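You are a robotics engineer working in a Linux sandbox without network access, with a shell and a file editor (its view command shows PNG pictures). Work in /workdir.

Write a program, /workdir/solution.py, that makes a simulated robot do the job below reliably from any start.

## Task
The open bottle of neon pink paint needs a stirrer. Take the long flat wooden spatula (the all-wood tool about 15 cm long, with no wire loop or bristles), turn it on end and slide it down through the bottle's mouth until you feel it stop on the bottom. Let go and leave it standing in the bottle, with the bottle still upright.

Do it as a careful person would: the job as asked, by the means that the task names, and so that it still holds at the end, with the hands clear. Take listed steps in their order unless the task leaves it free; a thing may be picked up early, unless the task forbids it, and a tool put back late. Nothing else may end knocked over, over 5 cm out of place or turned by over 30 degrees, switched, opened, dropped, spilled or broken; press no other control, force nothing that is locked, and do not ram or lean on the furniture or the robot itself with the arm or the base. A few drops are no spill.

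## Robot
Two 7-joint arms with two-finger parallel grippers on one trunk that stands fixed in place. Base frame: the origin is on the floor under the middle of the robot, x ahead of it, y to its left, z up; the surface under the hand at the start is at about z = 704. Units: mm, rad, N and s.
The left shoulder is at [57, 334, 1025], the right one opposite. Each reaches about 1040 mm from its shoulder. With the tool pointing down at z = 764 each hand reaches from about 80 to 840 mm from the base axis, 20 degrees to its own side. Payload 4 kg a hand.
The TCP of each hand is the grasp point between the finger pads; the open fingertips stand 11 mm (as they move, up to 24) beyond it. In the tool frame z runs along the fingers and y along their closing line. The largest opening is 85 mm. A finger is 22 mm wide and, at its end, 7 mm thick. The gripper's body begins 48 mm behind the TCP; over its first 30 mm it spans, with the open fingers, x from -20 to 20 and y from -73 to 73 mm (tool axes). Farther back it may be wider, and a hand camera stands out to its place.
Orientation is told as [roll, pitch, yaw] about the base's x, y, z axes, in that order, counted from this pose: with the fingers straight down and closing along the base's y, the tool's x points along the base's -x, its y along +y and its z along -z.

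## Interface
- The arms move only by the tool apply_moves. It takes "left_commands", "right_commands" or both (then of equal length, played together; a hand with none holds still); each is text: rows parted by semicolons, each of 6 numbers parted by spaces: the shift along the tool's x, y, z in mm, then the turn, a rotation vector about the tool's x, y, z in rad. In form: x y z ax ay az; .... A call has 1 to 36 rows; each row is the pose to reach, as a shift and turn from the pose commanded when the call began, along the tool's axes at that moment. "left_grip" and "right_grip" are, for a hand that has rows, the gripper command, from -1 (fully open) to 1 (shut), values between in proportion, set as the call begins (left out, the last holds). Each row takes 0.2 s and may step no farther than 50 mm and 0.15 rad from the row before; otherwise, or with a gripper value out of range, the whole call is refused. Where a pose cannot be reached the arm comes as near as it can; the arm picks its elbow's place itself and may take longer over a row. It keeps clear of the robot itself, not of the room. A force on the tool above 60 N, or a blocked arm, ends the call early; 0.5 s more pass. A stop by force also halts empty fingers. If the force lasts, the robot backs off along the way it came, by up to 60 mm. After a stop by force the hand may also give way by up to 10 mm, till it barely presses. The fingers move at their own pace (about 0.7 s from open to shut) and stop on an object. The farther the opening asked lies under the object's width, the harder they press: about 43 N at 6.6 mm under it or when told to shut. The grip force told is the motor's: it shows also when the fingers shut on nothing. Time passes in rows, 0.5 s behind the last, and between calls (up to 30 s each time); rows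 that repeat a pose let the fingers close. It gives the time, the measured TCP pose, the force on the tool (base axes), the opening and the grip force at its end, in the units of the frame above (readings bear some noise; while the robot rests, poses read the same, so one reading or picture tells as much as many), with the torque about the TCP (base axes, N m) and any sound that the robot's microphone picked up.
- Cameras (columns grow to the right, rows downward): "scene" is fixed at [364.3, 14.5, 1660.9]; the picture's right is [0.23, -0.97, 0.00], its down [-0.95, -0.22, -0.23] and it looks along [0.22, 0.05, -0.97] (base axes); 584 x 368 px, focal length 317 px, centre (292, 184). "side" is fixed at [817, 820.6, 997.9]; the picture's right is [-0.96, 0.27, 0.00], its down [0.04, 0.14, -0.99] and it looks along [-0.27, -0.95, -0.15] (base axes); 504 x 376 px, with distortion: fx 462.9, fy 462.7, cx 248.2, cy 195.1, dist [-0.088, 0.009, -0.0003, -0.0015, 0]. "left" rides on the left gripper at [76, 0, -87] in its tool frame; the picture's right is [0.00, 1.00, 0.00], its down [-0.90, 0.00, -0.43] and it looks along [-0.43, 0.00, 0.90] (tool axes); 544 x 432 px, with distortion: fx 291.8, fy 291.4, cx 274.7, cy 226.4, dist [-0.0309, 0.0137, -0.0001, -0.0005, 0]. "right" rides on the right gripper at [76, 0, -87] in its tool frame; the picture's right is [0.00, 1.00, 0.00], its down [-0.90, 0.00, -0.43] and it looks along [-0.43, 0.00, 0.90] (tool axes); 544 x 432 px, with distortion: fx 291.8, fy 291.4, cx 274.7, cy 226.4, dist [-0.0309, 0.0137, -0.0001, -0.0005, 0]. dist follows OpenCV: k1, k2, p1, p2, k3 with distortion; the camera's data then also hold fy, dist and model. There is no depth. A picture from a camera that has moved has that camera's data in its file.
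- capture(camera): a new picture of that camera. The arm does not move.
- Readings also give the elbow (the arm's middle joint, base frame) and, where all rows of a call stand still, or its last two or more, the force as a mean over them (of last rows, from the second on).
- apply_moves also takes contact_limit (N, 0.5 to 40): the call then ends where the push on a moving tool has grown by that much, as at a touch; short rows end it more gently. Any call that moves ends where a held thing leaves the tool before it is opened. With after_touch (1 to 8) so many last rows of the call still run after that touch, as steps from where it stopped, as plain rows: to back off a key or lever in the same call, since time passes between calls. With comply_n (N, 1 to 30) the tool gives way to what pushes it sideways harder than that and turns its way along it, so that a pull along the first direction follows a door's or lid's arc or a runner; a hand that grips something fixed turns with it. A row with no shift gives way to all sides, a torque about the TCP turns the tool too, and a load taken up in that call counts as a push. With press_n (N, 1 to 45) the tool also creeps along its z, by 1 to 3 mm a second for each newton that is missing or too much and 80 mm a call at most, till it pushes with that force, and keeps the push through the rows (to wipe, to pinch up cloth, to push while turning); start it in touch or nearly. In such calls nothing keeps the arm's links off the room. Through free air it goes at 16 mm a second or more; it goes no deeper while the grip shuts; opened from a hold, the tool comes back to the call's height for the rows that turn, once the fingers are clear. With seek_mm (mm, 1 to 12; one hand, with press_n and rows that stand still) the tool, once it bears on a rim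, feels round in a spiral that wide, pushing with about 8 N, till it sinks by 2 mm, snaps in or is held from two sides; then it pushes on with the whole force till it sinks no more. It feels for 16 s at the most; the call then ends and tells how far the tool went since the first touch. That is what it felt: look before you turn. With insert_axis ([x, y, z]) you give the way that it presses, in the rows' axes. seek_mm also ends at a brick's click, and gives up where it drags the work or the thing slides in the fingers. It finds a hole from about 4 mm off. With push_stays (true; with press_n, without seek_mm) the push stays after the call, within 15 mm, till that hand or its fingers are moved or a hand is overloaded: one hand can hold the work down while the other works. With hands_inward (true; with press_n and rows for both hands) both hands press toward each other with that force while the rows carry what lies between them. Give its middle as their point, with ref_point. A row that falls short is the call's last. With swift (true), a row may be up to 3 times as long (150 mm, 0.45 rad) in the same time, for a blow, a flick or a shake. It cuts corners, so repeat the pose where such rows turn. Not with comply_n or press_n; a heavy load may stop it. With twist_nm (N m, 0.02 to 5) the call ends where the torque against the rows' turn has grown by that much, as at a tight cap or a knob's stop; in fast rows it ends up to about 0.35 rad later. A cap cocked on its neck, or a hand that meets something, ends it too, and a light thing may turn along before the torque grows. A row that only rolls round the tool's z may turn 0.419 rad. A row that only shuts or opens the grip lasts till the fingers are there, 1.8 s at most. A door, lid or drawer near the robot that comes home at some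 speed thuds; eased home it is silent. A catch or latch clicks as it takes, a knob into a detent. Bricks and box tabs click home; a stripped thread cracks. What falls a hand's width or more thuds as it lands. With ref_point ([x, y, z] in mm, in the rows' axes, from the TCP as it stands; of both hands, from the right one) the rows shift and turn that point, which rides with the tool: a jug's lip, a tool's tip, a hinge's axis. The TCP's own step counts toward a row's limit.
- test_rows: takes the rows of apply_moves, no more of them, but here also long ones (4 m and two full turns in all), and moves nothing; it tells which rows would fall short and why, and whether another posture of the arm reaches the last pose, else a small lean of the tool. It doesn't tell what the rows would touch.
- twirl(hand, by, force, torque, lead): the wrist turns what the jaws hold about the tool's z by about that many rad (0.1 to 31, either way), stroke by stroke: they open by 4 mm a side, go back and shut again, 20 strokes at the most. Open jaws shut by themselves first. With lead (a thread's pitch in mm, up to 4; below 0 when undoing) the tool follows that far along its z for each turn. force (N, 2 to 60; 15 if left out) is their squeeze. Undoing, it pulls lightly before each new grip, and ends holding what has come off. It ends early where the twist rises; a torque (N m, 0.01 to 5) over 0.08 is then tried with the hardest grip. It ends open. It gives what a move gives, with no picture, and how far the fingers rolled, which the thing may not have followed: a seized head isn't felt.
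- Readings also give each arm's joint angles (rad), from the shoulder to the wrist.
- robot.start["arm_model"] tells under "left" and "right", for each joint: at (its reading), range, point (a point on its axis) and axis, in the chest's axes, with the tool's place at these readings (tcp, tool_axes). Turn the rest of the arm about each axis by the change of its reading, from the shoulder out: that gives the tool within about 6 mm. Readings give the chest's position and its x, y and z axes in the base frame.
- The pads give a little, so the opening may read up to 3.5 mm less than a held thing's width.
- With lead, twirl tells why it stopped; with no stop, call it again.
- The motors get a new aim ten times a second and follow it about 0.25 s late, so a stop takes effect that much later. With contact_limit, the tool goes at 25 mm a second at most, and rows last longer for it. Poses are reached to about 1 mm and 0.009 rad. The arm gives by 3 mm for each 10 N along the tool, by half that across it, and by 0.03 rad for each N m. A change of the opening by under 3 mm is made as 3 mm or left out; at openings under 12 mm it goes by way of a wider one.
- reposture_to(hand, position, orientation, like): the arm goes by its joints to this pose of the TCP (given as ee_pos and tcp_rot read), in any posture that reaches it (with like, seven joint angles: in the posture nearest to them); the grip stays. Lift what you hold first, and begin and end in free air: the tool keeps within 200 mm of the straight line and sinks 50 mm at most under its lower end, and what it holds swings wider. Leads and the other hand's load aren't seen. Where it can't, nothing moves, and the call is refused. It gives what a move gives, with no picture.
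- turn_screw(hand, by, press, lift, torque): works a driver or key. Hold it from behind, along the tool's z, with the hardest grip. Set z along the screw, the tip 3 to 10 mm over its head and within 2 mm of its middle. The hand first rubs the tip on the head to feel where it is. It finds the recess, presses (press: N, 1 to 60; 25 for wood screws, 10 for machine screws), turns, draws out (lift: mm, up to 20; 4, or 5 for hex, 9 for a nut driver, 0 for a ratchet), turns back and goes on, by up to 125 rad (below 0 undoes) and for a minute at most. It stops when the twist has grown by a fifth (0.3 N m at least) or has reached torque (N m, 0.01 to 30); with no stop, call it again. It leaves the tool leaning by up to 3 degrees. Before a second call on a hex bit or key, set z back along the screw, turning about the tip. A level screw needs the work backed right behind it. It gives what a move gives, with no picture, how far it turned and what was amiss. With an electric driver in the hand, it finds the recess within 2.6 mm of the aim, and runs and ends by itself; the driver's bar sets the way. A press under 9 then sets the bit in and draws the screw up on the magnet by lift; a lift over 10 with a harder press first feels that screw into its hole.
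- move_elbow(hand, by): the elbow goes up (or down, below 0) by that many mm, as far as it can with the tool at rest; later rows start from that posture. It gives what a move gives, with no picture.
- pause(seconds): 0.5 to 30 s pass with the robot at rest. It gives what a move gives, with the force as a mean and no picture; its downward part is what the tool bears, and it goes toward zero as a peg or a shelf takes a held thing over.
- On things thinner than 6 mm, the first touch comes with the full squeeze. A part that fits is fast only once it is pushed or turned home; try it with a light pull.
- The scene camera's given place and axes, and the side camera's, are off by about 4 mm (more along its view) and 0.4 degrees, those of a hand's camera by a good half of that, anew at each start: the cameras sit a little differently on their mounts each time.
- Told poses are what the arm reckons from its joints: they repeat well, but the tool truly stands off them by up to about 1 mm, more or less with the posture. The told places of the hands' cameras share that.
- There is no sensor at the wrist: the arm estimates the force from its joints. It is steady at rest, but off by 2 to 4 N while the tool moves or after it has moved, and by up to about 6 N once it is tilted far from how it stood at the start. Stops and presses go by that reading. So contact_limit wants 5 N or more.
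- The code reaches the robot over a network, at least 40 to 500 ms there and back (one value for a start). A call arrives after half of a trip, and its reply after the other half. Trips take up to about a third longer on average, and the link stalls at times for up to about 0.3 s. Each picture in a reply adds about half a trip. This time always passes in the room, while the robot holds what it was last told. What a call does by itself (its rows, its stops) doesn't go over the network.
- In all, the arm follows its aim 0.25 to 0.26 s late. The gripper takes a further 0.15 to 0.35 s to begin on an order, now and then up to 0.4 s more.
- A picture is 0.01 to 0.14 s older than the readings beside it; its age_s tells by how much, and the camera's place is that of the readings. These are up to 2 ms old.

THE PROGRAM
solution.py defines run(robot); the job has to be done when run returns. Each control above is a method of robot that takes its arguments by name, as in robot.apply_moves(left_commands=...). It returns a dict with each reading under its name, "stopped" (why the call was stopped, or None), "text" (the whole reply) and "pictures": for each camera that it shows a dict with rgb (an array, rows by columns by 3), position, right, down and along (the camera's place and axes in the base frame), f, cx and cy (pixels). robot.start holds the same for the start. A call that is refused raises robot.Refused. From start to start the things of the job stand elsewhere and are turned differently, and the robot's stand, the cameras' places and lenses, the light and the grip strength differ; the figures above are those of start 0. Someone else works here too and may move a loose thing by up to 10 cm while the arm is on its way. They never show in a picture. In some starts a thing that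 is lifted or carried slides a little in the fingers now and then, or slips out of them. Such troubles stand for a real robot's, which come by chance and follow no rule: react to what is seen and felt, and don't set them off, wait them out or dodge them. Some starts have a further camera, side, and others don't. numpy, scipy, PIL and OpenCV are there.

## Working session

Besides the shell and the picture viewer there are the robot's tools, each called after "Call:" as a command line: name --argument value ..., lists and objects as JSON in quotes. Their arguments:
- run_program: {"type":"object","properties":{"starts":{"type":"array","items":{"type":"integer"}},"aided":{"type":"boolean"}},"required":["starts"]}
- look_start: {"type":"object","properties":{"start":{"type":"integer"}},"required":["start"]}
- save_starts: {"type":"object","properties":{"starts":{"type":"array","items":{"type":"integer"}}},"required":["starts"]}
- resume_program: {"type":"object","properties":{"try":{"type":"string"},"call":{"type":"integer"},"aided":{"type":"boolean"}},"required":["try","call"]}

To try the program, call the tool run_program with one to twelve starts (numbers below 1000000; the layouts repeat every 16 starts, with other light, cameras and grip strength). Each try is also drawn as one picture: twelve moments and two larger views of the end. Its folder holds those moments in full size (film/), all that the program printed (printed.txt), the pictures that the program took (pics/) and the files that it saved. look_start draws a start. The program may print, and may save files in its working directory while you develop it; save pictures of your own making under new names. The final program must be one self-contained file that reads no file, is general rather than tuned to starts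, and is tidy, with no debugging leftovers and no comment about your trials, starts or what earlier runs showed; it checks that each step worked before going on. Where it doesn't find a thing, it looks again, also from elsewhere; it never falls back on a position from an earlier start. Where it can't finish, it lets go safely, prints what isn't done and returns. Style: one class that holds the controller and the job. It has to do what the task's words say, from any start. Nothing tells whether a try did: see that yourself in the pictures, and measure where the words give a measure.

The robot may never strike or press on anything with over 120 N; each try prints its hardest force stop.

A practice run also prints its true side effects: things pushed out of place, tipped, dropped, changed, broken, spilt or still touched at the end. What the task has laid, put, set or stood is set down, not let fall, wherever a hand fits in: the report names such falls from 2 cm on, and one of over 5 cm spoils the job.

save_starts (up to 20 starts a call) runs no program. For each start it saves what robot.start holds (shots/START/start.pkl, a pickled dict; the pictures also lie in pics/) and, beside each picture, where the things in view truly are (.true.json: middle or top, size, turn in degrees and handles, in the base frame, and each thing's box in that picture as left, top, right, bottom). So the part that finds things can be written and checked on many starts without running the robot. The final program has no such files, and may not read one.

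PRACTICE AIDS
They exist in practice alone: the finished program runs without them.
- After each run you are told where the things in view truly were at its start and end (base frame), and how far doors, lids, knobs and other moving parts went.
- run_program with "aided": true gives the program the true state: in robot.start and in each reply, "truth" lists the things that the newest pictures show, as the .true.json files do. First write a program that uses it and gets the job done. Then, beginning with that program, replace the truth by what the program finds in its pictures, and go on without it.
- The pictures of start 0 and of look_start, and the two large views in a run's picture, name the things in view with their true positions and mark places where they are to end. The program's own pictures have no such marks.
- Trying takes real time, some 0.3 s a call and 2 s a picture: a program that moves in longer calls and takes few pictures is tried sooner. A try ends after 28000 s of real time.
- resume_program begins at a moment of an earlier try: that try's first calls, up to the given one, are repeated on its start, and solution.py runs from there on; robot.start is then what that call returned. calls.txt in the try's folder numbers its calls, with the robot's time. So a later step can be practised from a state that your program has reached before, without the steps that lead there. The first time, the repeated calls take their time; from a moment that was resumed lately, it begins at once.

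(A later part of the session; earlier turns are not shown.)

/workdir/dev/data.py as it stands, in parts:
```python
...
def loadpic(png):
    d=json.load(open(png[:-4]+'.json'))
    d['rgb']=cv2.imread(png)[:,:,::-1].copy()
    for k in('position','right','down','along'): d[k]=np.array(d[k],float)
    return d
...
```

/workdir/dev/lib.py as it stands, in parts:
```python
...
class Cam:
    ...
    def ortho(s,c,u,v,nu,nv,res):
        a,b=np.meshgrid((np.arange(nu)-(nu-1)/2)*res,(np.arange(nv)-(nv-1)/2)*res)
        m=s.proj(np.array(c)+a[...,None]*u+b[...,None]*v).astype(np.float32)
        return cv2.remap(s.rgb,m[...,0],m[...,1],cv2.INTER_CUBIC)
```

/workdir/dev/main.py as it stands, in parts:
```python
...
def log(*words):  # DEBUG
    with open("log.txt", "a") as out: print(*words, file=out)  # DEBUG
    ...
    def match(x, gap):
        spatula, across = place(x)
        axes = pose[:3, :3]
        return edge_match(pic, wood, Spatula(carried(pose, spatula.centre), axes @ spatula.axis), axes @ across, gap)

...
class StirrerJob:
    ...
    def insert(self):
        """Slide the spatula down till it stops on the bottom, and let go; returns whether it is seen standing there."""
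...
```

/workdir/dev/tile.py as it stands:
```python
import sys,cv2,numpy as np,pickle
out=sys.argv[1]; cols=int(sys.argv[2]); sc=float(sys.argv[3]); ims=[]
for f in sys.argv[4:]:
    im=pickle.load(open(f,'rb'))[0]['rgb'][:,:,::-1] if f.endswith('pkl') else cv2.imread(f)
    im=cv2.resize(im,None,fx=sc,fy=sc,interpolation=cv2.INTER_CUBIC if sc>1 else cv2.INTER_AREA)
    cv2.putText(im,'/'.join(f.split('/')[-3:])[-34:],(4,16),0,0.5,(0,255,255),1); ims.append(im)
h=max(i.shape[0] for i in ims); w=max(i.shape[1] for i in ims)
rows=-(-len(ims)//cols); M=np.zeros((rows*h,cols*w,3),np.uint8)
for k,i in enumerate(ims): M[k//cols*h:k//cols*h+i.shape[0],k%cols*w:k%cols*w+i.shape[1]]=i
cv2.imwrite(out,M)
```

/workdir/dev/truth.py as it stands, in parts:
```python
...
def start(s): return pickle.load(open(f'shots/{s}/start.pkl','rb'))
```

Call:
run_program --starts '[5,6,4,9]' --aided true

```text
start 5: the program ran to its end; ended at 1919 s after 1007 calls; force stops 0; side effects: none; picture: runs/011_start5/film.png
truly, at the start (base frame, mm): wooden modelling spatula middle [715.0, 154.0, 783.0], turned -69.0 degrees; pink paint top [604.0, -92.0, 708.0], turned -115.0 degrees; neon pink paint bottle middle [604.0, -92.0, 766.0], turned -115.0 degrees; lime pencil middle [715.0, -160.0, 803.0], turned 0.0 degrees; blue paint tube middle [640.0, -306.0, 813.0], turned -98.0 degrees; white tissue ball middle [645.0, -242.0, 770.0], turned -90.0 degrees; glue cap middle [748.0, -218.0, 825.0], turned -90.0 degrees; dark purple paint cap middle [735.0, -280.0, 845.0], turned -90.0 degrees; black pastel box middle [698.0, -213.0, 770.0], turned -78.0 degrees; neon yellow paint cap middle [672.0, -367.0, 854.0], turned -90.0 degrees; neon pink paint cap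 middle [400.0, -230.0, 715.0], turned -90.0 degrees; blue tube's cap middle [640.0, -306.0, 752.0], turned -98.0 degrees; small glue bottle middle [748.0, -218.0, 782.0], turned -90.0 degrees; dark purple paint bottle middle [735.0, -280.0, 794.0], turned -90.0 degrees; crimson paint cap middle [640.0, -443.0, 894.0], turned -90.0 degrees; neon yellow paint bottle middle [672.0, -367.0, 800.0], turned -90.0 degrees
truly, at the end (base frame, mm): wooden modelling spatula middle [700.0, 198.0, 786.0], turned -78.0 degrees; pink paint top [604.0, -92.0, 708.0], turned -115.0 degrees; crimson paint cap middle [640.0, -443.0, 894.0], turned -90.0 degrees; crimson paint bottle middle [640.0, -443.0, 821.0], turned -90.0 degrees; neon yellow paint cap middle [672.0, -367.0, 854.0], turned -90.0 degrees; fixative spray button middle [712.0, -444.0, 902.0], slid to -0.0 (shut 0.0, open 3.0); blue paint tube middle [640.0, -306.0, 813.0], turned -98.0 degrees; neon pink paint cap middle [400.0, -230.0, 715.0], turned -90.0 degrees; neon yellow paint bottle middle [672.0, -367.0, 800.0], turned -90.0 degrees; brown jar lid middle [584.0, -643.0, 772.0], turned -90.0 degrees; fixative spray middle [712.0, -444.0, 814.0], turned -98.0 degrees; blue tube's cap middle [640.0, -306.0, 752.0], turned -98.0 degrees; brown slip jar middle [584.0, -643.0, 740.0], turned -90.0 degrees; dry clay scrap middle [710.0, 391.0, 777.0], turned 135.0 degrees; white tissue ball middle [645.0, -242.0, 770.0], turned -90.0 degrees; dry clay scrap middle [710.0, 373.0, 773.0], turned -155.0 degrees
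truly, parts that move: fixative spray button slides from 0 (shut) to 3 (open) mm: -0 at the start, -0 to -0 on the way, -0 at the end; turntable plate turns from 0 (shut) to 360 (open) degrees: -0 at the start, -0.3 to -0 on the way, -0.1 at the end; mist bottle button slides from 0 (shut) to 6 (open) mm: -0 at the start, -0 to -0 on the way, -0 at the end
Trouble: the spatula is not in the fingers
Trouble: the spatula is not in the fingers
Trouble: the spatula is not found within reach
Trouble: the spatula is not found within reach
Trouble: the spatula is not found within reach
Trouble: the spatula is not found within reach
Trouble: the spatula is not found within reach
Trouble: the spatula is not found within reach
Trouble: the spatula is not found within reach
Trouble: the spatula is not found within reach
Trouble: the spatula is not found within reach
Trouble: the spatula is not found within reach
Trouble: the spatula is not found within reach
Trouble: the spatula is not found within reach
Trouble: the spatula is not found within reach
Trouble: the spatula is not found within reach
Trouble: the spatula is not found within reach
Trouble: the spatula is not found within reach
Trouble: the spatula is not found within reach
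Trouble: the spatula is not found within reach
Trouble: the spatula is not found within reach
Trouble: the spatula is not found within reach
Not done: the spatula does not stand in the bottle.

start 6: the program ran to its end; ended at 277 s after 173 calls; force stops 1, the hardest at 68 N; side effects: none; picture: runs/011_start6/film.png
truly, at the start (base frame, mm): wooden modelling spatula middle [936.0, 87.0, 783.0], turned 32.0 degrees; pink paint top [653.0, -11.0, 708.0], turned 174.0 degrees; neon pink paint cap middle [500.0, -280.0, 715.0], turned -90.0 degrees; dry clay scrap middle [810.0, 341.0, 777.0], turned 135.0 degrees; dry clay scrap middle [810.0, 324.0, 773.0], turned -155.0 degrees; blue paint tube middle [740.0, -356.0, 813.0], turned -98.0 degrees; neon pink paint bottle middle [653.0, -11.0, 766.0], turned 174.0 degrees; white tissue ball middle [745.0, -292.0, 770.0], turned -90.0 degrees; dry clay scrap middle [812.0, 336.0, 762.0], turned 163.0 degrees; dry clay scrap middle [816.0, 349.0, 769.0], turned 132.0 degrees; dry clay scrap middle [825.0, 305.0, 772.0], turned -115.0 degrees; dry clay scrap middle [818.0, 315.0, 762.0], turned -148.0 degrees; dry clay scrap middle [832.0, 352.0, 777.0], turned 108.0 degrees; dry clay scrap middle [839.0, 302.0, 778.0], turned -14.0 degrees; dry clay scrap middle [836.0, 333.0, 774.0], turned -61.0 degrees; flat wooden stick middle [851.0, 329.0, 788.0], turned 22.0 degrees
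truly, at the end (base frame, mm): wooden modelling spatula middle [680.0, -144.0, 707.0], turned 88.0 degrees; pink paint top [654.0, -1.0, 708.0], turned -180.0 degrees; neon pink paint cap middle [500.0, -280.0, 715.0], turned -90.0 degrees; crimson paint cap middle [740.0, -493.0, 894.0], turned -90.0 degrees; crimson paint bottle middle [740.0, -493.0, 821.0], turned -90.0 degrees; neon yellow paint cap middle [772.0, -417.0, 854.0], turned -90.0 degrees; blue paint tube middle [740.0, -356.0, 813.0], turned -98.0 degrees; fixative spray button middle [812.0, -494.0, 902.0], slid to -0.0 (shut 0.0, open 3.0); neon yellow paint bottle middle [772.0, -417.0, 800.0], turned -90.0 degrees
truly, parts that move: fixative spray button slides from 0 (shut) to 3 (open) mm: -0 at the start, -0 to -0 on the way, -0 at the end; turntable plate turns from 0 (shut) to 360 (open) degrees: -0 at the start, -0.1 to 2.1 on the way, 1.5 at the end; mist bottle button slides from 0 (shut) to 6 (open) mm: -0 at the start, -0 to -0 on the way, -0 at the end
Trouble: the spatula is not in the fingers
Trouble: the right arm did not get where it was sent (stopped in row 1 (right hand): the held thing left the tool; the commanded pose is now the measured one)
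Trouble: the spatula is not in the fingers
Trouble: the hand finds no way to the bottle
Trouble: the left arm did not get where it was sent (None)
Trouble: the left arm did not get where it was sent (stopped in row 2 (left hand): the force on the tool passed its limit at 68 N (the readings are from after the stop); the commanded pose is now the measured one)
Trouble: the left arm did not get where it was sent (None)
Trouble: the left arm did not get where it was sent (stopped in row 2 (left hand): the arm was blocked (hand on something outside); the commanded pose is now the measured one)
Trouble: the left arm did not get where it was sent (None)
Trouble: the left arm did not get where it was sent (stopped in row 1 (left hand): the arm was blocked (hand on something outside); the commanded pose is now the measured one)
Trouble: the left arm did not get where it was sent (None)
Trouble: the left arm did not get where it was sent (stopped in row 1 (left hand): the arm was blocked (hand on something outside); the commanded pose is now the measured one)
Trouble: the left arm did not get where it was sent (None)
Trouble: the left arm did not get where it was sent (stopped in row 1 (left hand): the arm was blocked (hand on something outside); the commanded pose is now the measured one)
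Trouble: the left arm did not get where it was sent (None)
Trouble: the left arm did not get where it was sent (stopped in row 1 (left hand): the arm was blocked (hand on something outside); the commanded pose is now the measured one)
Trouble: the left arm did not get where it was sent (None)
Trouble: the left arm did not get where it was sent (stopped in row 1 (left hand): the arm was blocked (hand on something outside); the commanded pose is now the measured one)
Trouble: the left arm did not get where it was sent (None)
Trouble: the left arm did not get where it was sent (stopped in row 1 (left hand): the arm was blocked (hand on something outside); the commanded pose is now the measured one)
Trouble: the left arm did not get where it was sent (None)
Trouble: the left arm did not get where it was sent (stopped in row 1 (left hand): the arm was blocked (hand on something outside); the commanded pose is now the measured one)
Not done: the spatula does not stand in the bottle.

start 4: the program ran to its end; ended at 76 s after 41 calls; force stops 0; side effects: none; picture: runs/011_start4/film.png
truly, at the start (base frame, mm): wooden modelling spatula middle [805.0, 257.0, 783.0], turned 167.0 degrees; pink paint top [550.0, 107.0, 708.0], turned -96.0 degrees; neon pink paint bottle middle [550.0, 107.0, 766.0], turned -96.0 degrees; neon pink paint cap middle [450.0, -180.0, 715.0], turned -90.0 degrees; dry clay scrap middle [760.0, 441.0, 777.0], turned 135.0 degrees; dry clay scrap middle [760.0, 423.0, 773.0], turned -155.0 degrees; dry clay scrap middle [766.0, 449.0, 769.0], turned 132.0 degrees; dry clay scrap middle [763.0, 436.0, 762.0], turned 163.0 degrees; dry clay scrap middle [783.0, 451.0, 777.0], turned 108.0 degrees; dry clay scrap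 middle [775.0, 405.0, 772.0], turned -115.0 degrees; dry clay scrap middle [768.0, 415.0, 762.0], turned -148.0 degrees; dry clay scrap middle [786.0, 433.0, 774.0], turned -61.0 degrees; flat wooden stick middle [801.0, 429.0, 788.0], turned 22.0 degrees; dry clay scrap middle [777.0, 453.0, 762.0], turned 109.0 degrees; dry clay scrap middle [789.0, 402.0, 778.0], turned -14.0 degrees; dry clay scrap middle [789.0, 459.0, 768.0], turned 86.0 degrees
truly, at the end (base frame, mm): wooden modelling spatula middle [558.0, 104.0, 783.0], turned -20.0 degrees; pink paint top [550.0, 107.0, 708.0], turned -96.0 degrees; crimson paint cap middle [690.0, -393.0, 894.0], turned -90.0 degrees; crimson paint bottle middle [690.0, -393.0, 821.0], turned -90.0 degrees; brown jar lid middle [634.0, -593.0, 772.0], turned -90.0 degrees; neon yellow paint cap middle [722.0, -317.0, 854.0], turned -90.0 degrees; fixative spray button middle [762.0, -394.0, 902.0], slid to -0.0 (shut 0.0, open 3.0); neon pink paint cap middle [450.0, -180.0, 715.0], turned -90.0 degrees; blue paint tube middle [690.0, -256.0, 813.0], turned -98.0 degrees; brown slip jar middle [634.0, -593.0, 740.0], turned -90.0 degrees; neon yellow paint bottle middle [722.0, -317.0, 800.0], turned -90.0 degrees; fixative spray middle [762.0, -394.0, 814.0], turned -98.0 degrees; white eraser middle [445.0, -728.0, 710.0], turned 5.0 degrees; blue tube's cap middle [690.0, -256.0, 752.0], turned -98.0 degrees; purple pastel block middle [505.0, -730.0, 713.0], turned -10.0 degrees; dry clay scrap middle [760.0, 441.0, 777.0], turned 135.0 degrees
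truly, parts that move: fixative spray button slides from 0 (shut) to 3 (open) mm: -0 at the start, -0 to -0 on the way, -0 at the end; turntable plate turns from 0 (shut) to 360 (open) degrees: -0 at the start, -0.4 to -0 on the way, -0.3 at the end
The spatula stands in the bottle.

start 9: the program ran to its end; ended at 178 s after 92 calls; force stops 0; side effects: none; picture: runs/011_start9/film.png
truly, at the start (base frame, mm): wooden modelling spatula middle [815.0, 122.0, 783.0], turned 22.0 degrees; pink paint top [419.0, 41.0, 708.0], turned -67.0 degrees; blue paint tube middle [640.0, -306.0, 813.0], turned -98.0 degrees; white tissue ball middle [645.0, -242.0, 770.0], turned -90.0 degrees; lime pencil middle [715.0, -160.0, 803.0], turned 0.0 degrees; dark purple paint cap middle [735.0, -280.0, 845.0], turned -90.0 degrees; neon yellow paint cap middle [672.0, -367.0, 854.0], turned -90.0 degrees; glue cap middle [748.0, -218.0, 825.0], turned -90.0 degrees; black pastel box middle [698.0, -213.0, 770.0], turned -78.0 degrees; neon pink paint cap middle [400.0, -230.0, 715.0], turned -90.0 degrees; blue tube's cap middle [640.0, -306.0, 752.0], turned -98.0 degrees; crimson paint cap middle [640.0, -443.0, 894.0], turned -90.0 degrees; dry clay scrap middle [710.0, 391.0, 777.0], turned 135.0 degrees; dry clay scrap middle [710.0, 373.0, 773.0], turned -155.0 degrees; dark purple paint bottle middle [735.0, -280.0, 794.0], turned -90.0 degrees; small glue bottle middle [748.0, -218.0, 782.0], turned -90.0 degrees
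truly, at the end (base frame, mm): wooden modelling spatula middle [411.0, 40.0, 782.0], turned -175.0 degrees; pink paint top [419.0, 41.0, 708.0], turned -67.0 degrees; crimson paint cap middle [640.0, -443.0, 894.0], turned -90.0 degrees; crimson paint bottle middle [640.0, -443.0, 821.0], turned -90.0 degrees; neon yellow paint cap middle [672.0, -367.0, 854.0], turned -90.0 degrees; fixative spray button middle [712.0, -444.0, 902.0], slid to -0.0 (shut 0.0, open 3.0); blue paint tube middle [640.0, -306.0, 813.0], turned -98.0 degrees; neon pink paint cap middle [400.0, -230.0, 715.0], turned -90.0 degrees; neon yellow paint bottle middle [672.0, -367.0, 800.0], turned -90.0 degrees; brown jar lid middle [584.0, -643.0, 772.0], turned -90.0 degrees; fixative spray middle [712.0, -444.0, 814.0], turned -98.0 degrees; blue tube's cap middle [640.0, -306.0, 752.0], turned -98.0 degrees; dry clay scrap middle [710.0, 391.0, 777.0], turned 135.0 degrees; brown slip jar middle [584.0, -643.0, 740.0], turned -90.0 degrees; dry clay scrap middle [710.0, 373.0, 773.0], turned -155.0 degrees; white tissue ball middle [645.0, -242.0, 770.0], turned -90.0 degrees
truly, parts that move: fixative spray button slides from 0 (shut) to 3 (open) mm: -0 at the start, -0 to -0 on the way, -0 at the end; turntable plate turns from 0 (shut) to 360 (open) degrees: -0 at the start, -0.3 to 0.2 on the way, -0.3 at the end
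Trouble: the right arm did not get where it was sent (None)
The spatula stands in the bottle.
```

```bash
cd /workdir && python dev/show.py runs/011_start5 | cut -c1-2500; echo; python dev/show.py runs/011_start6 | cut -c1-3800; echo;  python dev/show.py runs/011_start9 | cut -c1-2500
```

```text
== runs/011_start5
test:l joint 6, 7 at its end  | test:l joint 6, 7 at its end  | REPOSTURE left | test:r joint 6, 7 at its end  | S:S715,154,783/-69/0 | hover ('left', False, 45.0) [50. 0.] | L:S715,154,783/-69/0 | -> centre [714.4 158.6 785. ] | L:S715,154,783/-69/0 | -> centre [715.1 155.5 785. ] | t37.3 STOP z780. touch | L:S715,154,813/-70/0 | hold42.9 | held 0.67 [0.5 0.5] [-0.7 2.8] | lay ([480., 185., 709.]), ([-0., 1., -0.])) | t45.9 STOP z895.  stopped in row 4 (left hand): the held thing left the tool; the commanded pose is now the measured one | TROUBLE the spatula is not in the fingers | S:S707,173,783/-69/0 | hover ('left', False, 45.0) [50. 0.] | L:S707,173,783/-69/0 | -> centre [706.9 176.6 785. ] | L:S707,173,783/-69/0 | -> centre [708.6 172.6 785. ] | t69.6 STOP z779.9 touch | L:S708,173,813/-70/1 | hold45.5 | held 0.685 [0.4 0.1] [-0.5 -0.3] | lay ([480., 185., 709.]), ([-0., 1., -0.])) | t78.8 STOP z905.6  stopped in row 6 (left hand): the held thing left the tool; the commanded pose is now the measured one | TROUBLE the spatula is not in the fingers | S:S700,198,786/-78/90 | hover ('left', False, 45.0) [50. 0.] | L:S700,198,786/-78/90 | L:S700,198,786/-78/90 | hover ('left', False, 45.0) [50. 0.] | L:S700,198,786/-78/90 | L:S700,198,786/-78/90 | hover ('right', True, 12.0) [50. 0.] | R:S700,198,786/-78/90 | R:S700,198,786/-78/90 | hover ('left', False, 45.0) [50. 0.] | L:S700,198,786/-78/90 | R:S700,198,786/-78/90 | TROUBLE the spatula is not found within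 reach | S:S700,198,786/-78/90 | hover ('left', False, 45.0) [50. 0.] | L:S700,198,786/-78/90 | L:S700,198,786/-78/90 | hover ('left', False, 45.0) [50. 0.] | L:S700,198,786/-78/90 | L:S700,198,786/-78/90 | test:r joint 1 at its end (1  | test:r joint 1 at its end (1  | test:r joint 1 at its end (1  | test:r joint 1 at its end (1  | test:r joint 1 at its end (1  | test:r joint 1 at its end (1  | test:r joint 1 at its end (1  | test:r joint 1, 7 at its end  | test:r joint 1 at its end (1  | test:r joint 1, 7 at its end  | hover ('left', False, 45.0) [50. 0.] | L:S700,198,786/-78/90 | R:S700,198,786/-78/90 | hover ('left', False, 45.0) [50. 0.] | L:S700,198,786/-78/90 | R:S700,198,786/-78/90 | TROUBLE the spatula is not found within reach | S:S700,198,786/-78/90 | hover ('left', False, 45.0) [50. 0.] | L:S700,198,786/-78/90 | L:S700,198,786/-78/90 | hover ('left', False, 45.0) [50. 0.] | L:S700,198,786/-78/90 | L:S700,198,786/-78/90 | test:r joint 1 at its end (1  | test:r joint 1 at its end (1  | test:r 

== runs/011_start6
test:l joint 6, 7 at its end  | test:l joint 6, 7 at its end  | REPOSTURE left | test:r joint 6, 7 at its end  | S:S936,87,783/32/0 | hover ('right', True, 12.0) [50. 0.] | R:S936,87,783/32/0 | -> centre [930.9 84.4 785. ] | hover ('right', False, 45.0) [50. 0.] | R:S936,87,783/32/0 | -> centre [931.5 84.7 785. ] | R:S936,87,783/32/0 | -> centre [934.6 87. 785. ] | t36.9 STOP z777.5 touch | weak grip 0.0 25.9 | TROUBLE the spatula is not in the fingers | t44.3 STOP z816.4  stopped in row 1 (right hand): the held thing left the tool; the commanded pose is now the measured one | TROUBLE the right arm did not get where it was sent (stopped in row 1 (right hand): the held thing left the tool; the commanded pose is now the measured one) | S:S931,84,783/32/0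 | hover ('right', True, 12.0) [50. 0.] | R:S931,84,783/32/0 | -> centre [926.8 81.5 785. ] | hover ('right', False, 45.0) [50. 0.] | R:S931,84,783/32/0 | -> centre [927.3 81.7 785. ] | R:S931,84,783/32/0 | -> centre [930.3 83.3 785. ] | t70.7 STOP z777.5 touch | R:S930,85,813/33/1 | hold43.8 | held 0.683 [-0.8 -1.1] [-0.8 1.5] | lay ([500., 79., 709.]), ([-0., -1., -0.])) | t77.3 STOP z904.9  stopped in row 5 (right hand): the held thing left the tool; the commanded pose is now the measured one | TROUBLE the spatula is not in the fingers | S:S900,66,783/25/0 | hover ('right', True, 12.0) [50. 0.] | R:S900,66,783/25/0 | -> centre [896. 64.4 785. ] | hover ('right', False, 45.0) [50. 0.] | R:S900,66,783/25/0 | -> centre [895. 64.1 785. ] | R:S900,66,783/25/0 | -> centre [899.9 66.1 785. ] | t103.7 STOP z777.4 touch | R:S900,67,814/25/0 | hold44.9 | held 0.682 [-1.6 0.1] [-0.8 -1.1] | lay ([500., 79., 709.]), ([-0., -1., -0.])) | S:S500,78,763/89/4 | t119.0 STOP z704.5 touch | hover ('left', True, 12.0) [50. 0.] | L:S501,76,707/90/0 | -> centre [499.7 75.5 709. ] | L:S501,76,707/90/0 | -> centre [502.2 75. 709. ] | t144.2 STOP z703.7 touch | L:S501,76,737/90/0 | hold12.5 | held 0.58 [0.7 1.7] [-0.4 1.2] | L:S613,6,927/175/92 | hold8.5 | held 0.553 [35.3 0.4] [-0.3 2.8] | L:S623,5,925/-32/57 | hold9.0 | held 0.458 [14. 0.8] [-1. 3.2] | L:S642,-6,883/-34/77 | hold8.6 | t178.6 STOP z839.7 touch | tip [656.9 -12.3 699.2] | L:S639,-3,777/-32/73 | hold8.9 | L:S536,14,707/179/180 | mouth 0.0 | S:S536,14,707/179/180 | R:S536,14,707/179/180 | mouth 0.0 | S:S536,14,707/179/180 | hover ('left', True, 12.0) [50. 0.] | L:S536,14,707/179/180 | -> centre [534.1 14.1 709. ] | L:S536,14,707/179/180 | -> centre [536.4 14.6 709. ] | t216.9 STOP z703.6 touch | L:S536,14,737/179/180 | hold12.7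 | held 0.804 [-1.1 0.2] [0.3 0.7] | L:S617,8,927/144/87 | hold10.2 | held 0.603 [31.8 -0.3] [-0.9 0.1] | L:S629,5,923/-29/120 | hold10.0 | held 0.584 [ 0.7 -0. ] [-1.5 2.1] | TROUBLE the hand finds no way to the bottle | lay ([ 660., -145., 709.]), ([ 0., -1., 0.])) | TROUBLE the left arm did not get where it was sent (None) | lay ([ 660., -145., 709.]), ([ 0., -1., 0.])) | t244.8 STOP z790.4  stopped in row 2 (left hand): the force on the tool passed its limit at 68 N (the readings are from after the | TROUBLE the left arm did not get where it was sent (stopped in row 2 (left hand): the force on the tool passed its limit at 68 N (the readings are from after the stop); the commanded pose is now the measured one) | lay ([ 660., -145., 709.]), ([ 0., -1., 0.])) | TROUBLE the left arm did not get where it was sent (None) | lay ([ 660., -145., 709.]), ([ 0., -1., 0.])) | t247.7 STOP z787.7  stopped in row 2 (left hand): the arm was blocked (hand on something outside); the commanded pose is now the  | TROUBLE the left arm did not get where it was sent (stopped in row 2 (left hand): the arm was blocked (hand on something outside); the commanded pose is now the measured one) | lay ([ 660., -145., 709.]), ([ 0., -1., 0.])) |

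== runs/011_start9
test:r joint 6, 7 at its end  | S:S815,122,783/22/0 | hover ('left', True, 12.0) [50. 0.] | L:S815,122,783/22/0 | -> centre [811.2 119.7 785. ] | hover ('left', False, 45.0) [50. 0.] | L:S815,122,783/22/0 | -> centre [811.7 120.1 785. ] | L:S815,122,783/22/0 | -> centre [813.4 121.4 785. ] | t37.5 STOP z779.1 touch | L:S815,122,813/21/1 | hold43.5 | held 0.679 [-2.3 0.8] [-0.5 -1.3] | lay ([560., 119., 709.]), ([-0., 1., -0.])) | S:S560,119,766/-91/1 | t56.4 STOP z704.7 touch | hover ('right', True, 12.0) [45. 0.] | R:S560,118,707/-91/0 | -> centre [560.9 118.9 709. ] | R:S560,118,707/-91/0 | -> centre [560.4 118.8 709. ] | t83.8 STOP z703.4 touch | R:S559,118,737/-91/0 | hold12.8 | held 0.688 [-0.9 0.7] [-0.7 0.2] | TROUBLE the right arm did not get where it was sent (None) | lay ([560., 119., 709.]), ([0., 1., 0.])) | test:r joint 6, 7 at its end  | test:r joint 7 at its end (1  | lay ([560., 175., 709.]), ([0., 1., 0.])) | test:r joint 6, 7 at its end  | test:r joint 7 at its end (1  | lay ([520., 175., 709.]), ([-0.3, 0.9, 0. ])) | test:r joint 6, 7 at its end  | S:S520,173,767/-71/0 | t116.1 STOP z704.7 touch | hover ('right', True, 12.0) [50. 0.] | R:S521,173,707/-70/0 | -> centre [521. 173.7 709. ] | R:S521,173,707/-70/0 | -> centre [521.3 172.3 709. ] | t133.6 STOP z703.8 touch | R:S520,172,737/-70/0 | hold12.3 | held 0.767 [-1.6 0.1] [-0.7 0.2] | test:r joint 6, 7 at its end  | test:r joint 6, 7 at its end  | R:S375,33,928/167/92 | hold12.1 | held 0.712 [-0.1 0.1] [-1.6 0.4] | R:S420,41,917/-171/91 | hold11.7 | held 0.723 [-0.5 0.1] [-1.4 1.3] | R:S421,40,883/162/91 | hold11.9 | t163.4 STOP z845.9 touch | tip [417.5 41.1 706.6] | R:S419,41,783/-176/90 | hold12.1 | R:S411,40,782/-175/97 | mouth 0.418 | test:r joint 6, 7 at its end 
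```

View /workdir/runs/011_start6/film.png

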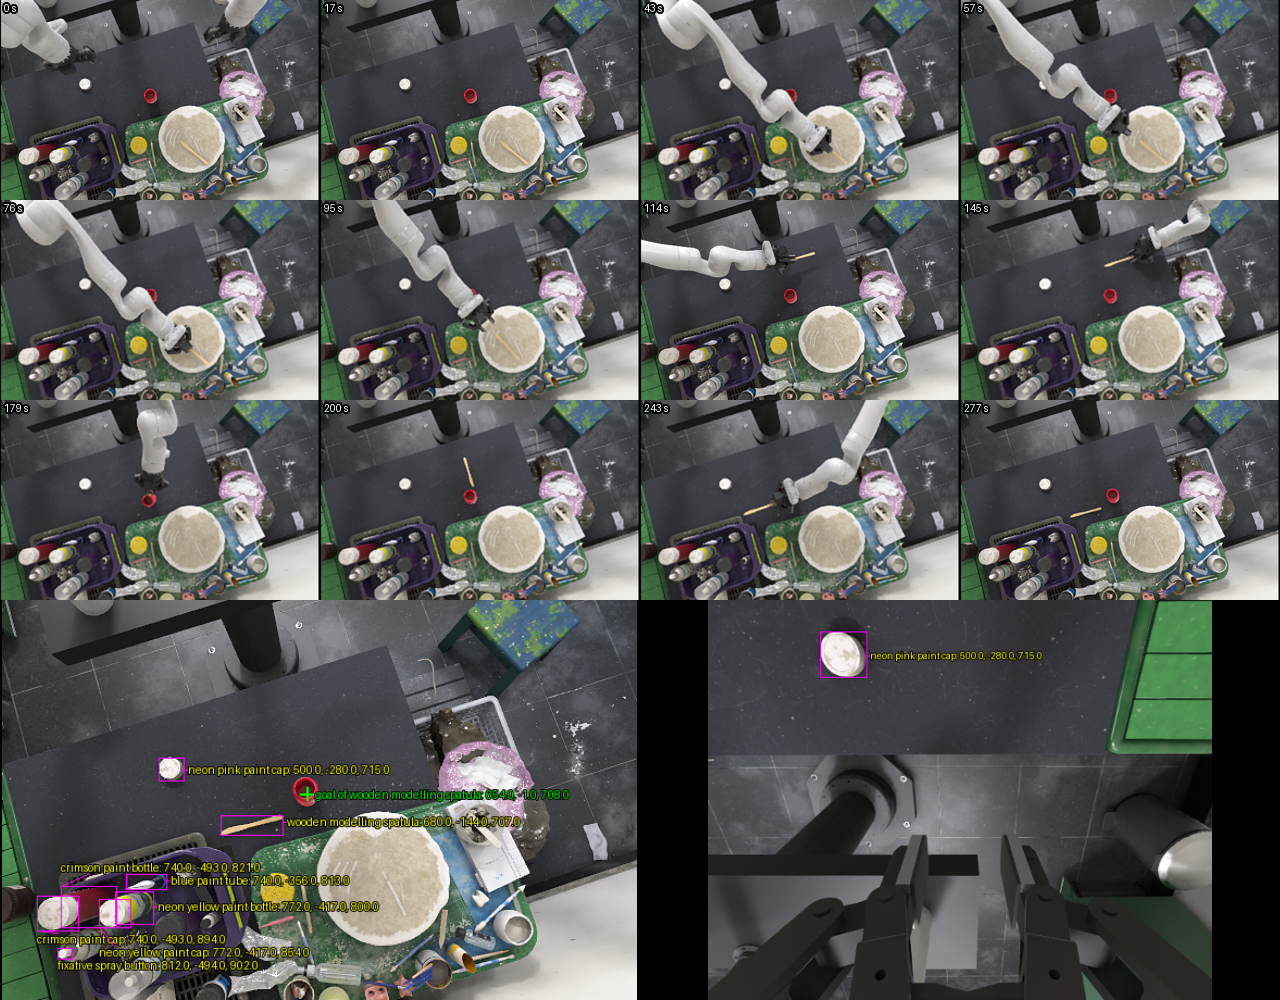

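```bash
cd /workdir && head -8 runs/011_start6/log.txt | cut -c1-420; echo ...; grep -n "bottle\|held\|TROUBLE" runs/011_start6/log.txt | grep -v "^.*look" | sed -n 1,40p | cut -c1-200; ls runs/011_start6/pics | grep png | tr '\n' ' '; echo; grep -n -B6 "TROUBLE the right" runs/011_start9/log.txt | cut -c1-260
```

```text
test left left hand would fall short: row 34 (row 34: joint 6, 7 at its end (1 is at the shoulder); short by 1.0 mm and 2.217 rad; another posture of the arm reaches the last pose)
test left left hand would fall short: row 12, 13, 14, 15, 16, 17, 18, 19, 20, 21, 22, 23, 24, 25, 26, 27, 28, 29, 30, 31, 32, 33, 34 (row 12: joint 6, 7 at its end (1 is at the shoulder); short by 5.0 mm and 0.07 rad; another posture of the arm reaches the last pose)
REPOSTURE left
   t 1.4 left corner [ 567.8  287.7 1004.5] F [-0.5, -1.3, -0.6] open 85.2 0.1 q [-0.4  0.6 -0.9  1.3  0.5  1.5  2.7]  
test right right hand would fall short: row 14, 15, 16, 17, 18, 19, 20, 21, 22, 23, 24, 25, 26, 27, 28, 29, 30, 31, 32, 33 (row 14: joint 6, 7 at its end (1 is at the shoulder); short by 5.0 mm and 0.052 rad; another posture of the arm reaches the last pose)
   t 16.5 right corner [ 379.7 -435.2 1003.9] F [0.3, -1.0, -0.9] open 85.2 0.1 q [-0.4  0.1 -0.1  1.8  0.   1.2  0.3]  
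look scene [('wooden mo', [936.0, 87.0, 783.0], 32.0, 0)]
bottle [(0.86, array([651.9, -14.5, 704. ]))]
...
8:bottle [(0.86, array([651.9, -14.5, 704. ]))]
43:TROUBLE the spatula is not in the fingers
44:   t 44.3 right corner [909.7  71.  816.4] F [-1.5, 0.3, -0.9] open 0.0 26.2 q [ 0.3  1.3 -0.2  0.7  0.   0.3  0.2] stopped in row 1 (right hand): the held thing left the tool; the commanded pose i
45:TROUBLE the right arm did not get where it was sent (stopped in row 1 (right hand): the held thing left the tool; the commanded pose is now the measured one)
48:bottle [(0.86, array([652.4, -13.2, 704. ]))]
85:held 0.683 pitch, yaw deg [-0.8 -1.1] aside, slide [-0.8  1.5]
88:   t 77.3 right corner [888.9  66.4 904.9] F [-0.4, -0.4, -0.1] open 0.0 25.6 q [ 0.3  1.1 -0.2  0.8 -0.   0.4  0.3] stopped in row 5 (right hand): the held thing left the tool; the commanded pose 
89:TROUBLE the spatula is not in the fingers
92:bottle [(0.86, array([652.4, -13.2, 704. ]))]
130:held 0.682 pitch, yaw deg [-1.6  0.1] aside, slide [-0.8 -1.1]
135:bottle [(0.86, array([652.4, -13. , 704. ]))]
163:held 0.58 pitch, yaw deg [0.7 1.7] aside, slide [-0.4  1.2]
169:held 0.553 pitch, yaw deg [35.3  0.4] aside, slide [-0.3  2.8]
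171:bottle [(0.95, array([650. , -10.1, 704. ]))]
175:held 0.458 pitch, yaw deg [14.   0.8] aside, slide [-1.   3.2]
177:bottle [(0.81, array([ 759.1, -560.6,  704. ])), (0.81, array([652.3, -11. , 704. ]))]
182:bottle [(0.87, array([651.6, -10.3, 704. ]))]
192:bottle [(0.97, array([653.9, -11.7, 704. ]))]
196:bottle [(0.86, array([654.6, -13.7, 704. ]))]
199:bottle [(0.96, array([655.2, -11.9, 704. ])), (0.03, array([ 815.7, -121.9,  704. ]))]
203:bottle [(0.86, array([654.6, -13.7, 704. ]))]
230:held 0.804 pitch, yaw deg [-1.1  0.2] aside, slide [0.3 0.7]
236:held 0.603 pitch, yaw deg [31.8 -0.3] aside, slide [-0.9  0.1]
238:bottle [(0.96, array([652.9, -10.4, 704. ]))]
242:held 0.584 pitch, yaw deg [ 0.7 -0. ] aside, slide [-1.5  2.1]
244:bottle [(0.8, array([ 758.7, -559.4,  704. ])), (0.76, array([655.2, -12. , 704. ]))]
245:TROUBLE the hand finds no way to the bottle
248:TROUBLE the left arm did not get where it was sent (None)
251:TROUBLE the left arm did not get where it was sent (stopped in row 2 (left hand): the force on the tool passed its limit at 68 N (the readings are from after the stop); the commanded pose is now t
254:TROUBLE the left arm did not get where it was sent (None)
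257:TROUBLE the left arm did not get where it was sent (stopped in row 2 (left hand): the arm was blocked (hand on something outside); the commanded pose is now the measured one)
260:TROUBLE the left arm did not get where it was sent (None)
263:TROUBLE the left arm did not get where it was sent (stopped in row 1 (left hand): the arm was blocked (hand on something outside); the commanded pose is now the measured one)
266:TROUBLE the left arm did not get where it was sent (None)
269:TROUBLE the left arm did not get where it was sent (stopped in row 1 (left hand): the arm was blocked (hand on something outside); the commanded pose is now the measured one)
272:TROUBLE the left arm did not get where it was sent (None)
275:TROUBLE the left arm did not get where it was sent (stopped in row 1 (left hand): the arm was blocked (hand on something outside); the commanded pose is now the measured one)
278:TROUBLE the left arm did not get where it was sent (None)
281:TROUBLE the left arm did not get where it was sent (stopped in row 1 (left hand): the arm was blocked (hand on something outside); the commanded pose is now the measured one)
284:TROUBLE the left arm did not get where it was sent (None)
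000_left.png 000_right.png 000_scene.png 000_side.png 010_scene.png 015_right.png 020_right.png 022_right.png 036_scene.png 041_right.png 046_right.png 048_right.png 055_right.png 062_scene.png 067_right.png 072_right.png 074_right.png 081_right.png 085_scene.png 099_left.png 101_left.png 108_left.png 113_left.png 115_left.png 119_left.png 123_left.png 127_left.png 131_scene.png 134_right.png 138_scene.png 142_left.png 145_left.png 151_left.png 156_left.png 158_left.png 
73-look right [('wooden mo', [559.0, 118.0, 737.0], -91.0, 0), ('neon pink', [419.0, 41.0, 766.0], -67.0, 0)]
74-   true hold 12.757868626227953 true centre in tool [34.7 -0.3 65.9]
75-held 0.688 pitch, yaw deg [-0.9  0.7] aside, slide [-0.7  0.2]
76-   fit centre in tool [36.6  0.1 65.4]
77-   t 97.7 right corner [ 461.5    4.1 1038.5] F [0.5, -1.8, 0.5] open 12.1 31.2 q [-0.5  1.1 -1.8  1.7  0.8  1.   2.9]  
78-   t 100.3 right corner [ 423.1  -10.8 1040.7] F [1.1, -0.7, 0.6] open 12.1 30.7 q [ 0.   1.7 -2.8  1.8  1.5  2.   3.1]  
79:TROUBLE the right arm did not get where it was sent (None)
```

```bash
cd /workdir && ls runs/011_start5/pics | grep png | head -24 | tr '\n' ' '; grep -n "lying" runs/011_start5/log.txt | sed -n 1,12p | cut -c1-200
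```

```text
000_left.png 000_right.png 000_scene.png 000_side.png 010_scene.png 015_left.png 018_left.png 026_left.png 032_scene.png 037_left.png 040_left.png 048_left.png 054_scene.png 059_left.png 063_left.png 068_left.png 072_left.png 080_right.png 084_right.png 091_left.png 094_right.png 1003_right.png 1009_left.png 1012_right.png 17:lying [(0.497, array([713.8, 160.3, 791.5]), 111.0), (0.443, array([716.3, 153. , 793.6]), -69.1)]
22:lying [(0.575, array([715.1, 155.4, 785.8]), 110.9), (0.512, array([719.1, 144.7, 785.1]), -69.0)]
46:lying [(0.532, array([706.6, 177.4, 787.9]), 110.9), (0.458, array([709.3, 170.2, 787.3]), -69.0)]
51:lying [(0.602, array([708.5, 172.8, 783.3]), 110.9), (0.525, array([711.7, 164.4, 783. ]), -68.8)]
75:lying [(0.35, array([708.1, 160.8, 747.7]), 102.3), (0.29, array([703.4, 185. , 778.8]), -78.7)]
90:lying [(0.334, array([704.5, 174.4, 764.4]), 102.7), (0.333, array([709.9, 151.3, 748.5]), -77.9)]
102:lying [(0.139, array([707.4, 180.7, 782.8]), 102.1), (0.199, array([704.1, 191.9, 785.9]), -77.2)]
117:lying [(0.328, array([705.5, 169. , 758.9]), 102.4), (0.281, array([702.9, 188.3, 783. ]), -78.7)]
137:lying [(0.336, array([707.8, 163.6, 751.1]), 102.3), (0.299, array([705.4, 176.2, 769.5]), -78.2)]
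152:lying [(0.351, array([708.2, 159.2, 750.3]), 102.4), (0.34, array([711. , 146.9, 744.9]), -77.7)]
174:lying [(0.33, array([704.3, 172.3, 763.1]), 102.3), (0.324, array([707.3, 156.7, 755.8]), -77.9)]
189:lying [(0.311, array([702.4, 183.7, 771.6]), 103.0), (0.299, array([706.1, 171.5, 766. ]), -78.5)]
```

```bash
cd /workdir && P=runs/011_start6/pics; python dev/tile.py dev/t.png 3 0.85 $P/108_left.png $P/113_left.png $P/115_left.png $P/156_left.png $P/158_left.png runs/011_start5/pics/059_left.png
```

```text
(no output)
```

View /workdir/dev/t.png

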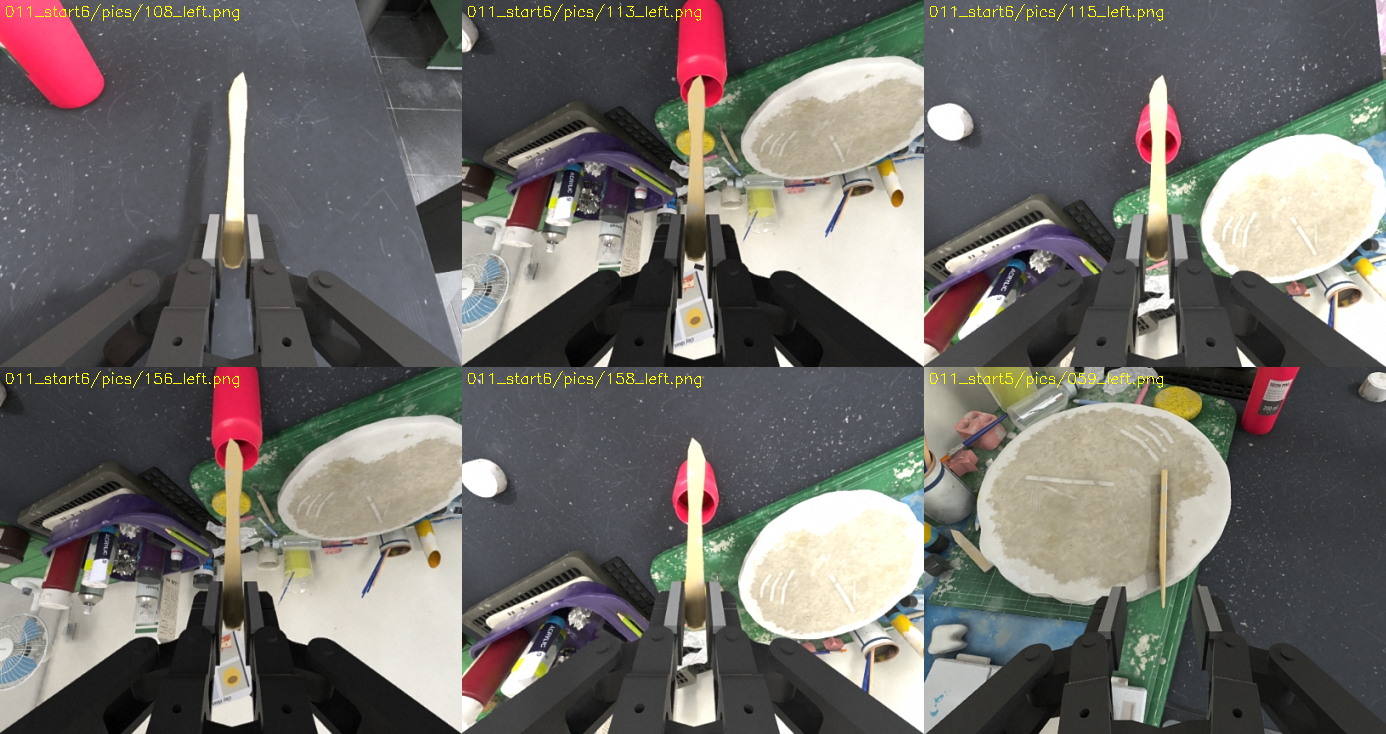

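```bash
cd /workdir && python - <<'E'
import glob,re,pickle,numpy as np
d=pickle.load(open('shots/6/start.pkl','rb'))
for h in('left','right'): print(h,np.dot(d['arm_model'][h]['axis'][6],d['arm_model'][h]['tool_axes'][2]),d['arm_model'][h]['axis'])
for run in sorted(glob.glob('runs/0*')):
    try: L=open(run+'/log.txt').read().split('\n')
    except: continue
    lean=None; out=[]
    for i,l in enumerate(L):
        m=re.match(r"hover \('(\w+)', (\w+), (\S+)\) \[\s*(\S+)",l)
        if m: lean=np.radians(float(m[4])); bh=m[2]
        if l.startswith('   true hold') and 'true centre' in l and lean is not None:
            c=np.array(re.search(r'tool \[(.*?)\]',l)[1].split(),float)
            pinch=np.array([-11,0,23.5])+3*np.array([np.sin(lean),0,-np.cos(lean)]); v=c-pinch
            tp=np.degrees(np.arctan2(v[2],v[0])-lean)
            f=re.search(r'deg \[\s*(\S+)',L[i+1]) if L[i+1].startswith('held') else None
            out.append(f"{bh[0]}{tp:.0f}/{f[1] if f else '-'}")
    print(run,' '.join(out))
E
P=runs/011_start6/pics; Q=runs/011_start9/pics; ls $Q | grep png | tail -6 | tr '\n' ' '; python dev/tile.py dev/t.png 3 0.8 $P/119_left.png $P/123_left.png $P/134_right.png $(ls $Q/*.png | tail -3)
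```

```text
left 1.00000085 [[0.0, 0.0, -1.0], [-0.3946, 0.9189, 0.0], [0.5687, 0.2442, 0.7854], [0.3014, 0.8266, -0.4752], [0.8469, -0.4611, -0.2649], [0.4783, 0.8782, 0.0006], [0.0009, 0.0002, -1.0]]
right -1.0000082 [[0.0, 0.0, 1.0], [0.2313, 0.9729, 0.0], [-0.4957, 0.1179, -0.8604], [-0.4253, 0.8309, 0.3588], [-0.768, -0.5411, 0.3427], [-0.5752, 0.818, 0.0024], [0.0026, -0.0012, 1.0]]
runs/008_start1 T0/0.4 T1/2. T2/1.6 T2/21.4 T12/-
runs/008_start10 T6/0.8 T6/0.2 T6/0.6 T8/0.7 T7/0.8 T7/0.4
runs/008_start13 F-1/-4.4 F-1/-4.3 T0/1.8 T1/1.3 T1/1.7 T1/1. T1/1.2 T1/1.7 T0/1.4 T0/1.4 T1/-
runs/008_start3 F1/-0.6 F2/-0.9
runs/008_start5 F3/0.2
runs/008_start6 F-2/0.2 F-1/-0.7
runs/009_start10 T0/-1.4 T1/-0.6 T0/-0.1 T1/0.2 T0/- T0/-
runs/009_start11 F2/-1.4 T-4/3. T-4/2.4 T-4/3.1 T-4/- T-5/-
runs/009_start3 T-1/-2.4 T0/-0.5 T0/0.9 T0/0.2 T0/- T0/-
runs/009_start5 F2/-0.1 F2/0.8 F3/0.7
runs/009_start7 T1/-4.7 T6/-1.9 T6/-0.7 T5/-1.1 T5/- T4/-
runs/009_start8 F2/-3.7 T1/1.5 T0/2.4 T1/2. T1/- T-0/-
runs/010_start5 F3/0.5 F3/0.4 F2/0.6
runs/011_start4 T-0/0.5 T0/2.2 T1/1.8 T1/- T0/-
runs/011_start5 F2/0.5 F2/0.4
runs/011_start6 F-4/-0.8 F-4/-1.6 T1/0.7 T3/35.3 T3/14. T1/- T-3/- T1/-1.1 T2/31.8 T2/0.7
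runs/011_start9 F1/-2.3 T1/-0.9 T1/-1.6 T1/-0.1 T1/-0.5 T0/- T1/-
093_right.png 099_right.png 101_right.png 104_right.png 108_right.png 113_right.png 
```

View /workdir/dev/t.png

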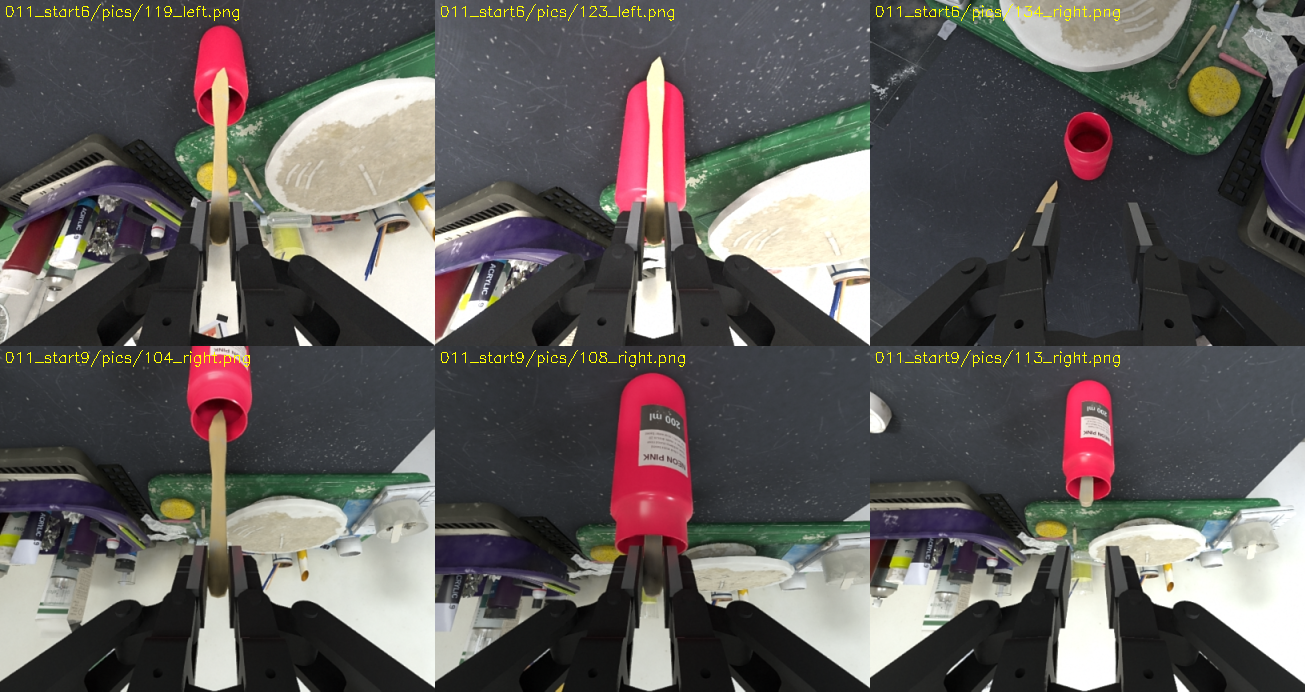

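```bash
cd /workdir && cat > dev/t11.py <<'E'
import sys; sys.path.insert(0,'dev')
from lib import *; from data import *
ims=[]
for n in ('059_left','068_left','072_left','091_left'):
    c=Cam(loadpic(f'runs/011_start5/pics/{n}.png'))
    a=np.radians(-78); u=np.array([np.cos(a),np.sin(a),0]); v=np.cross([0,0,1],u)
    im=c.ortho([700,198,790],u,-v,1100,200,1/6)
    im=im[:,:,::-1].copy()
    for k in range(-75,76,15): cv2.line(im,(550+6*k,0),(550+6*k,12),(255,0,0),1)
    cv2.putText(im,n+str(c.o.round()),(4,190),0,0.5,(0,255,255),1)
    ims.append(im)
cv2.imwrite('dev/t.png',np.vstack(ims))
E
python dev/t11.py
```

```text
(no output)
```

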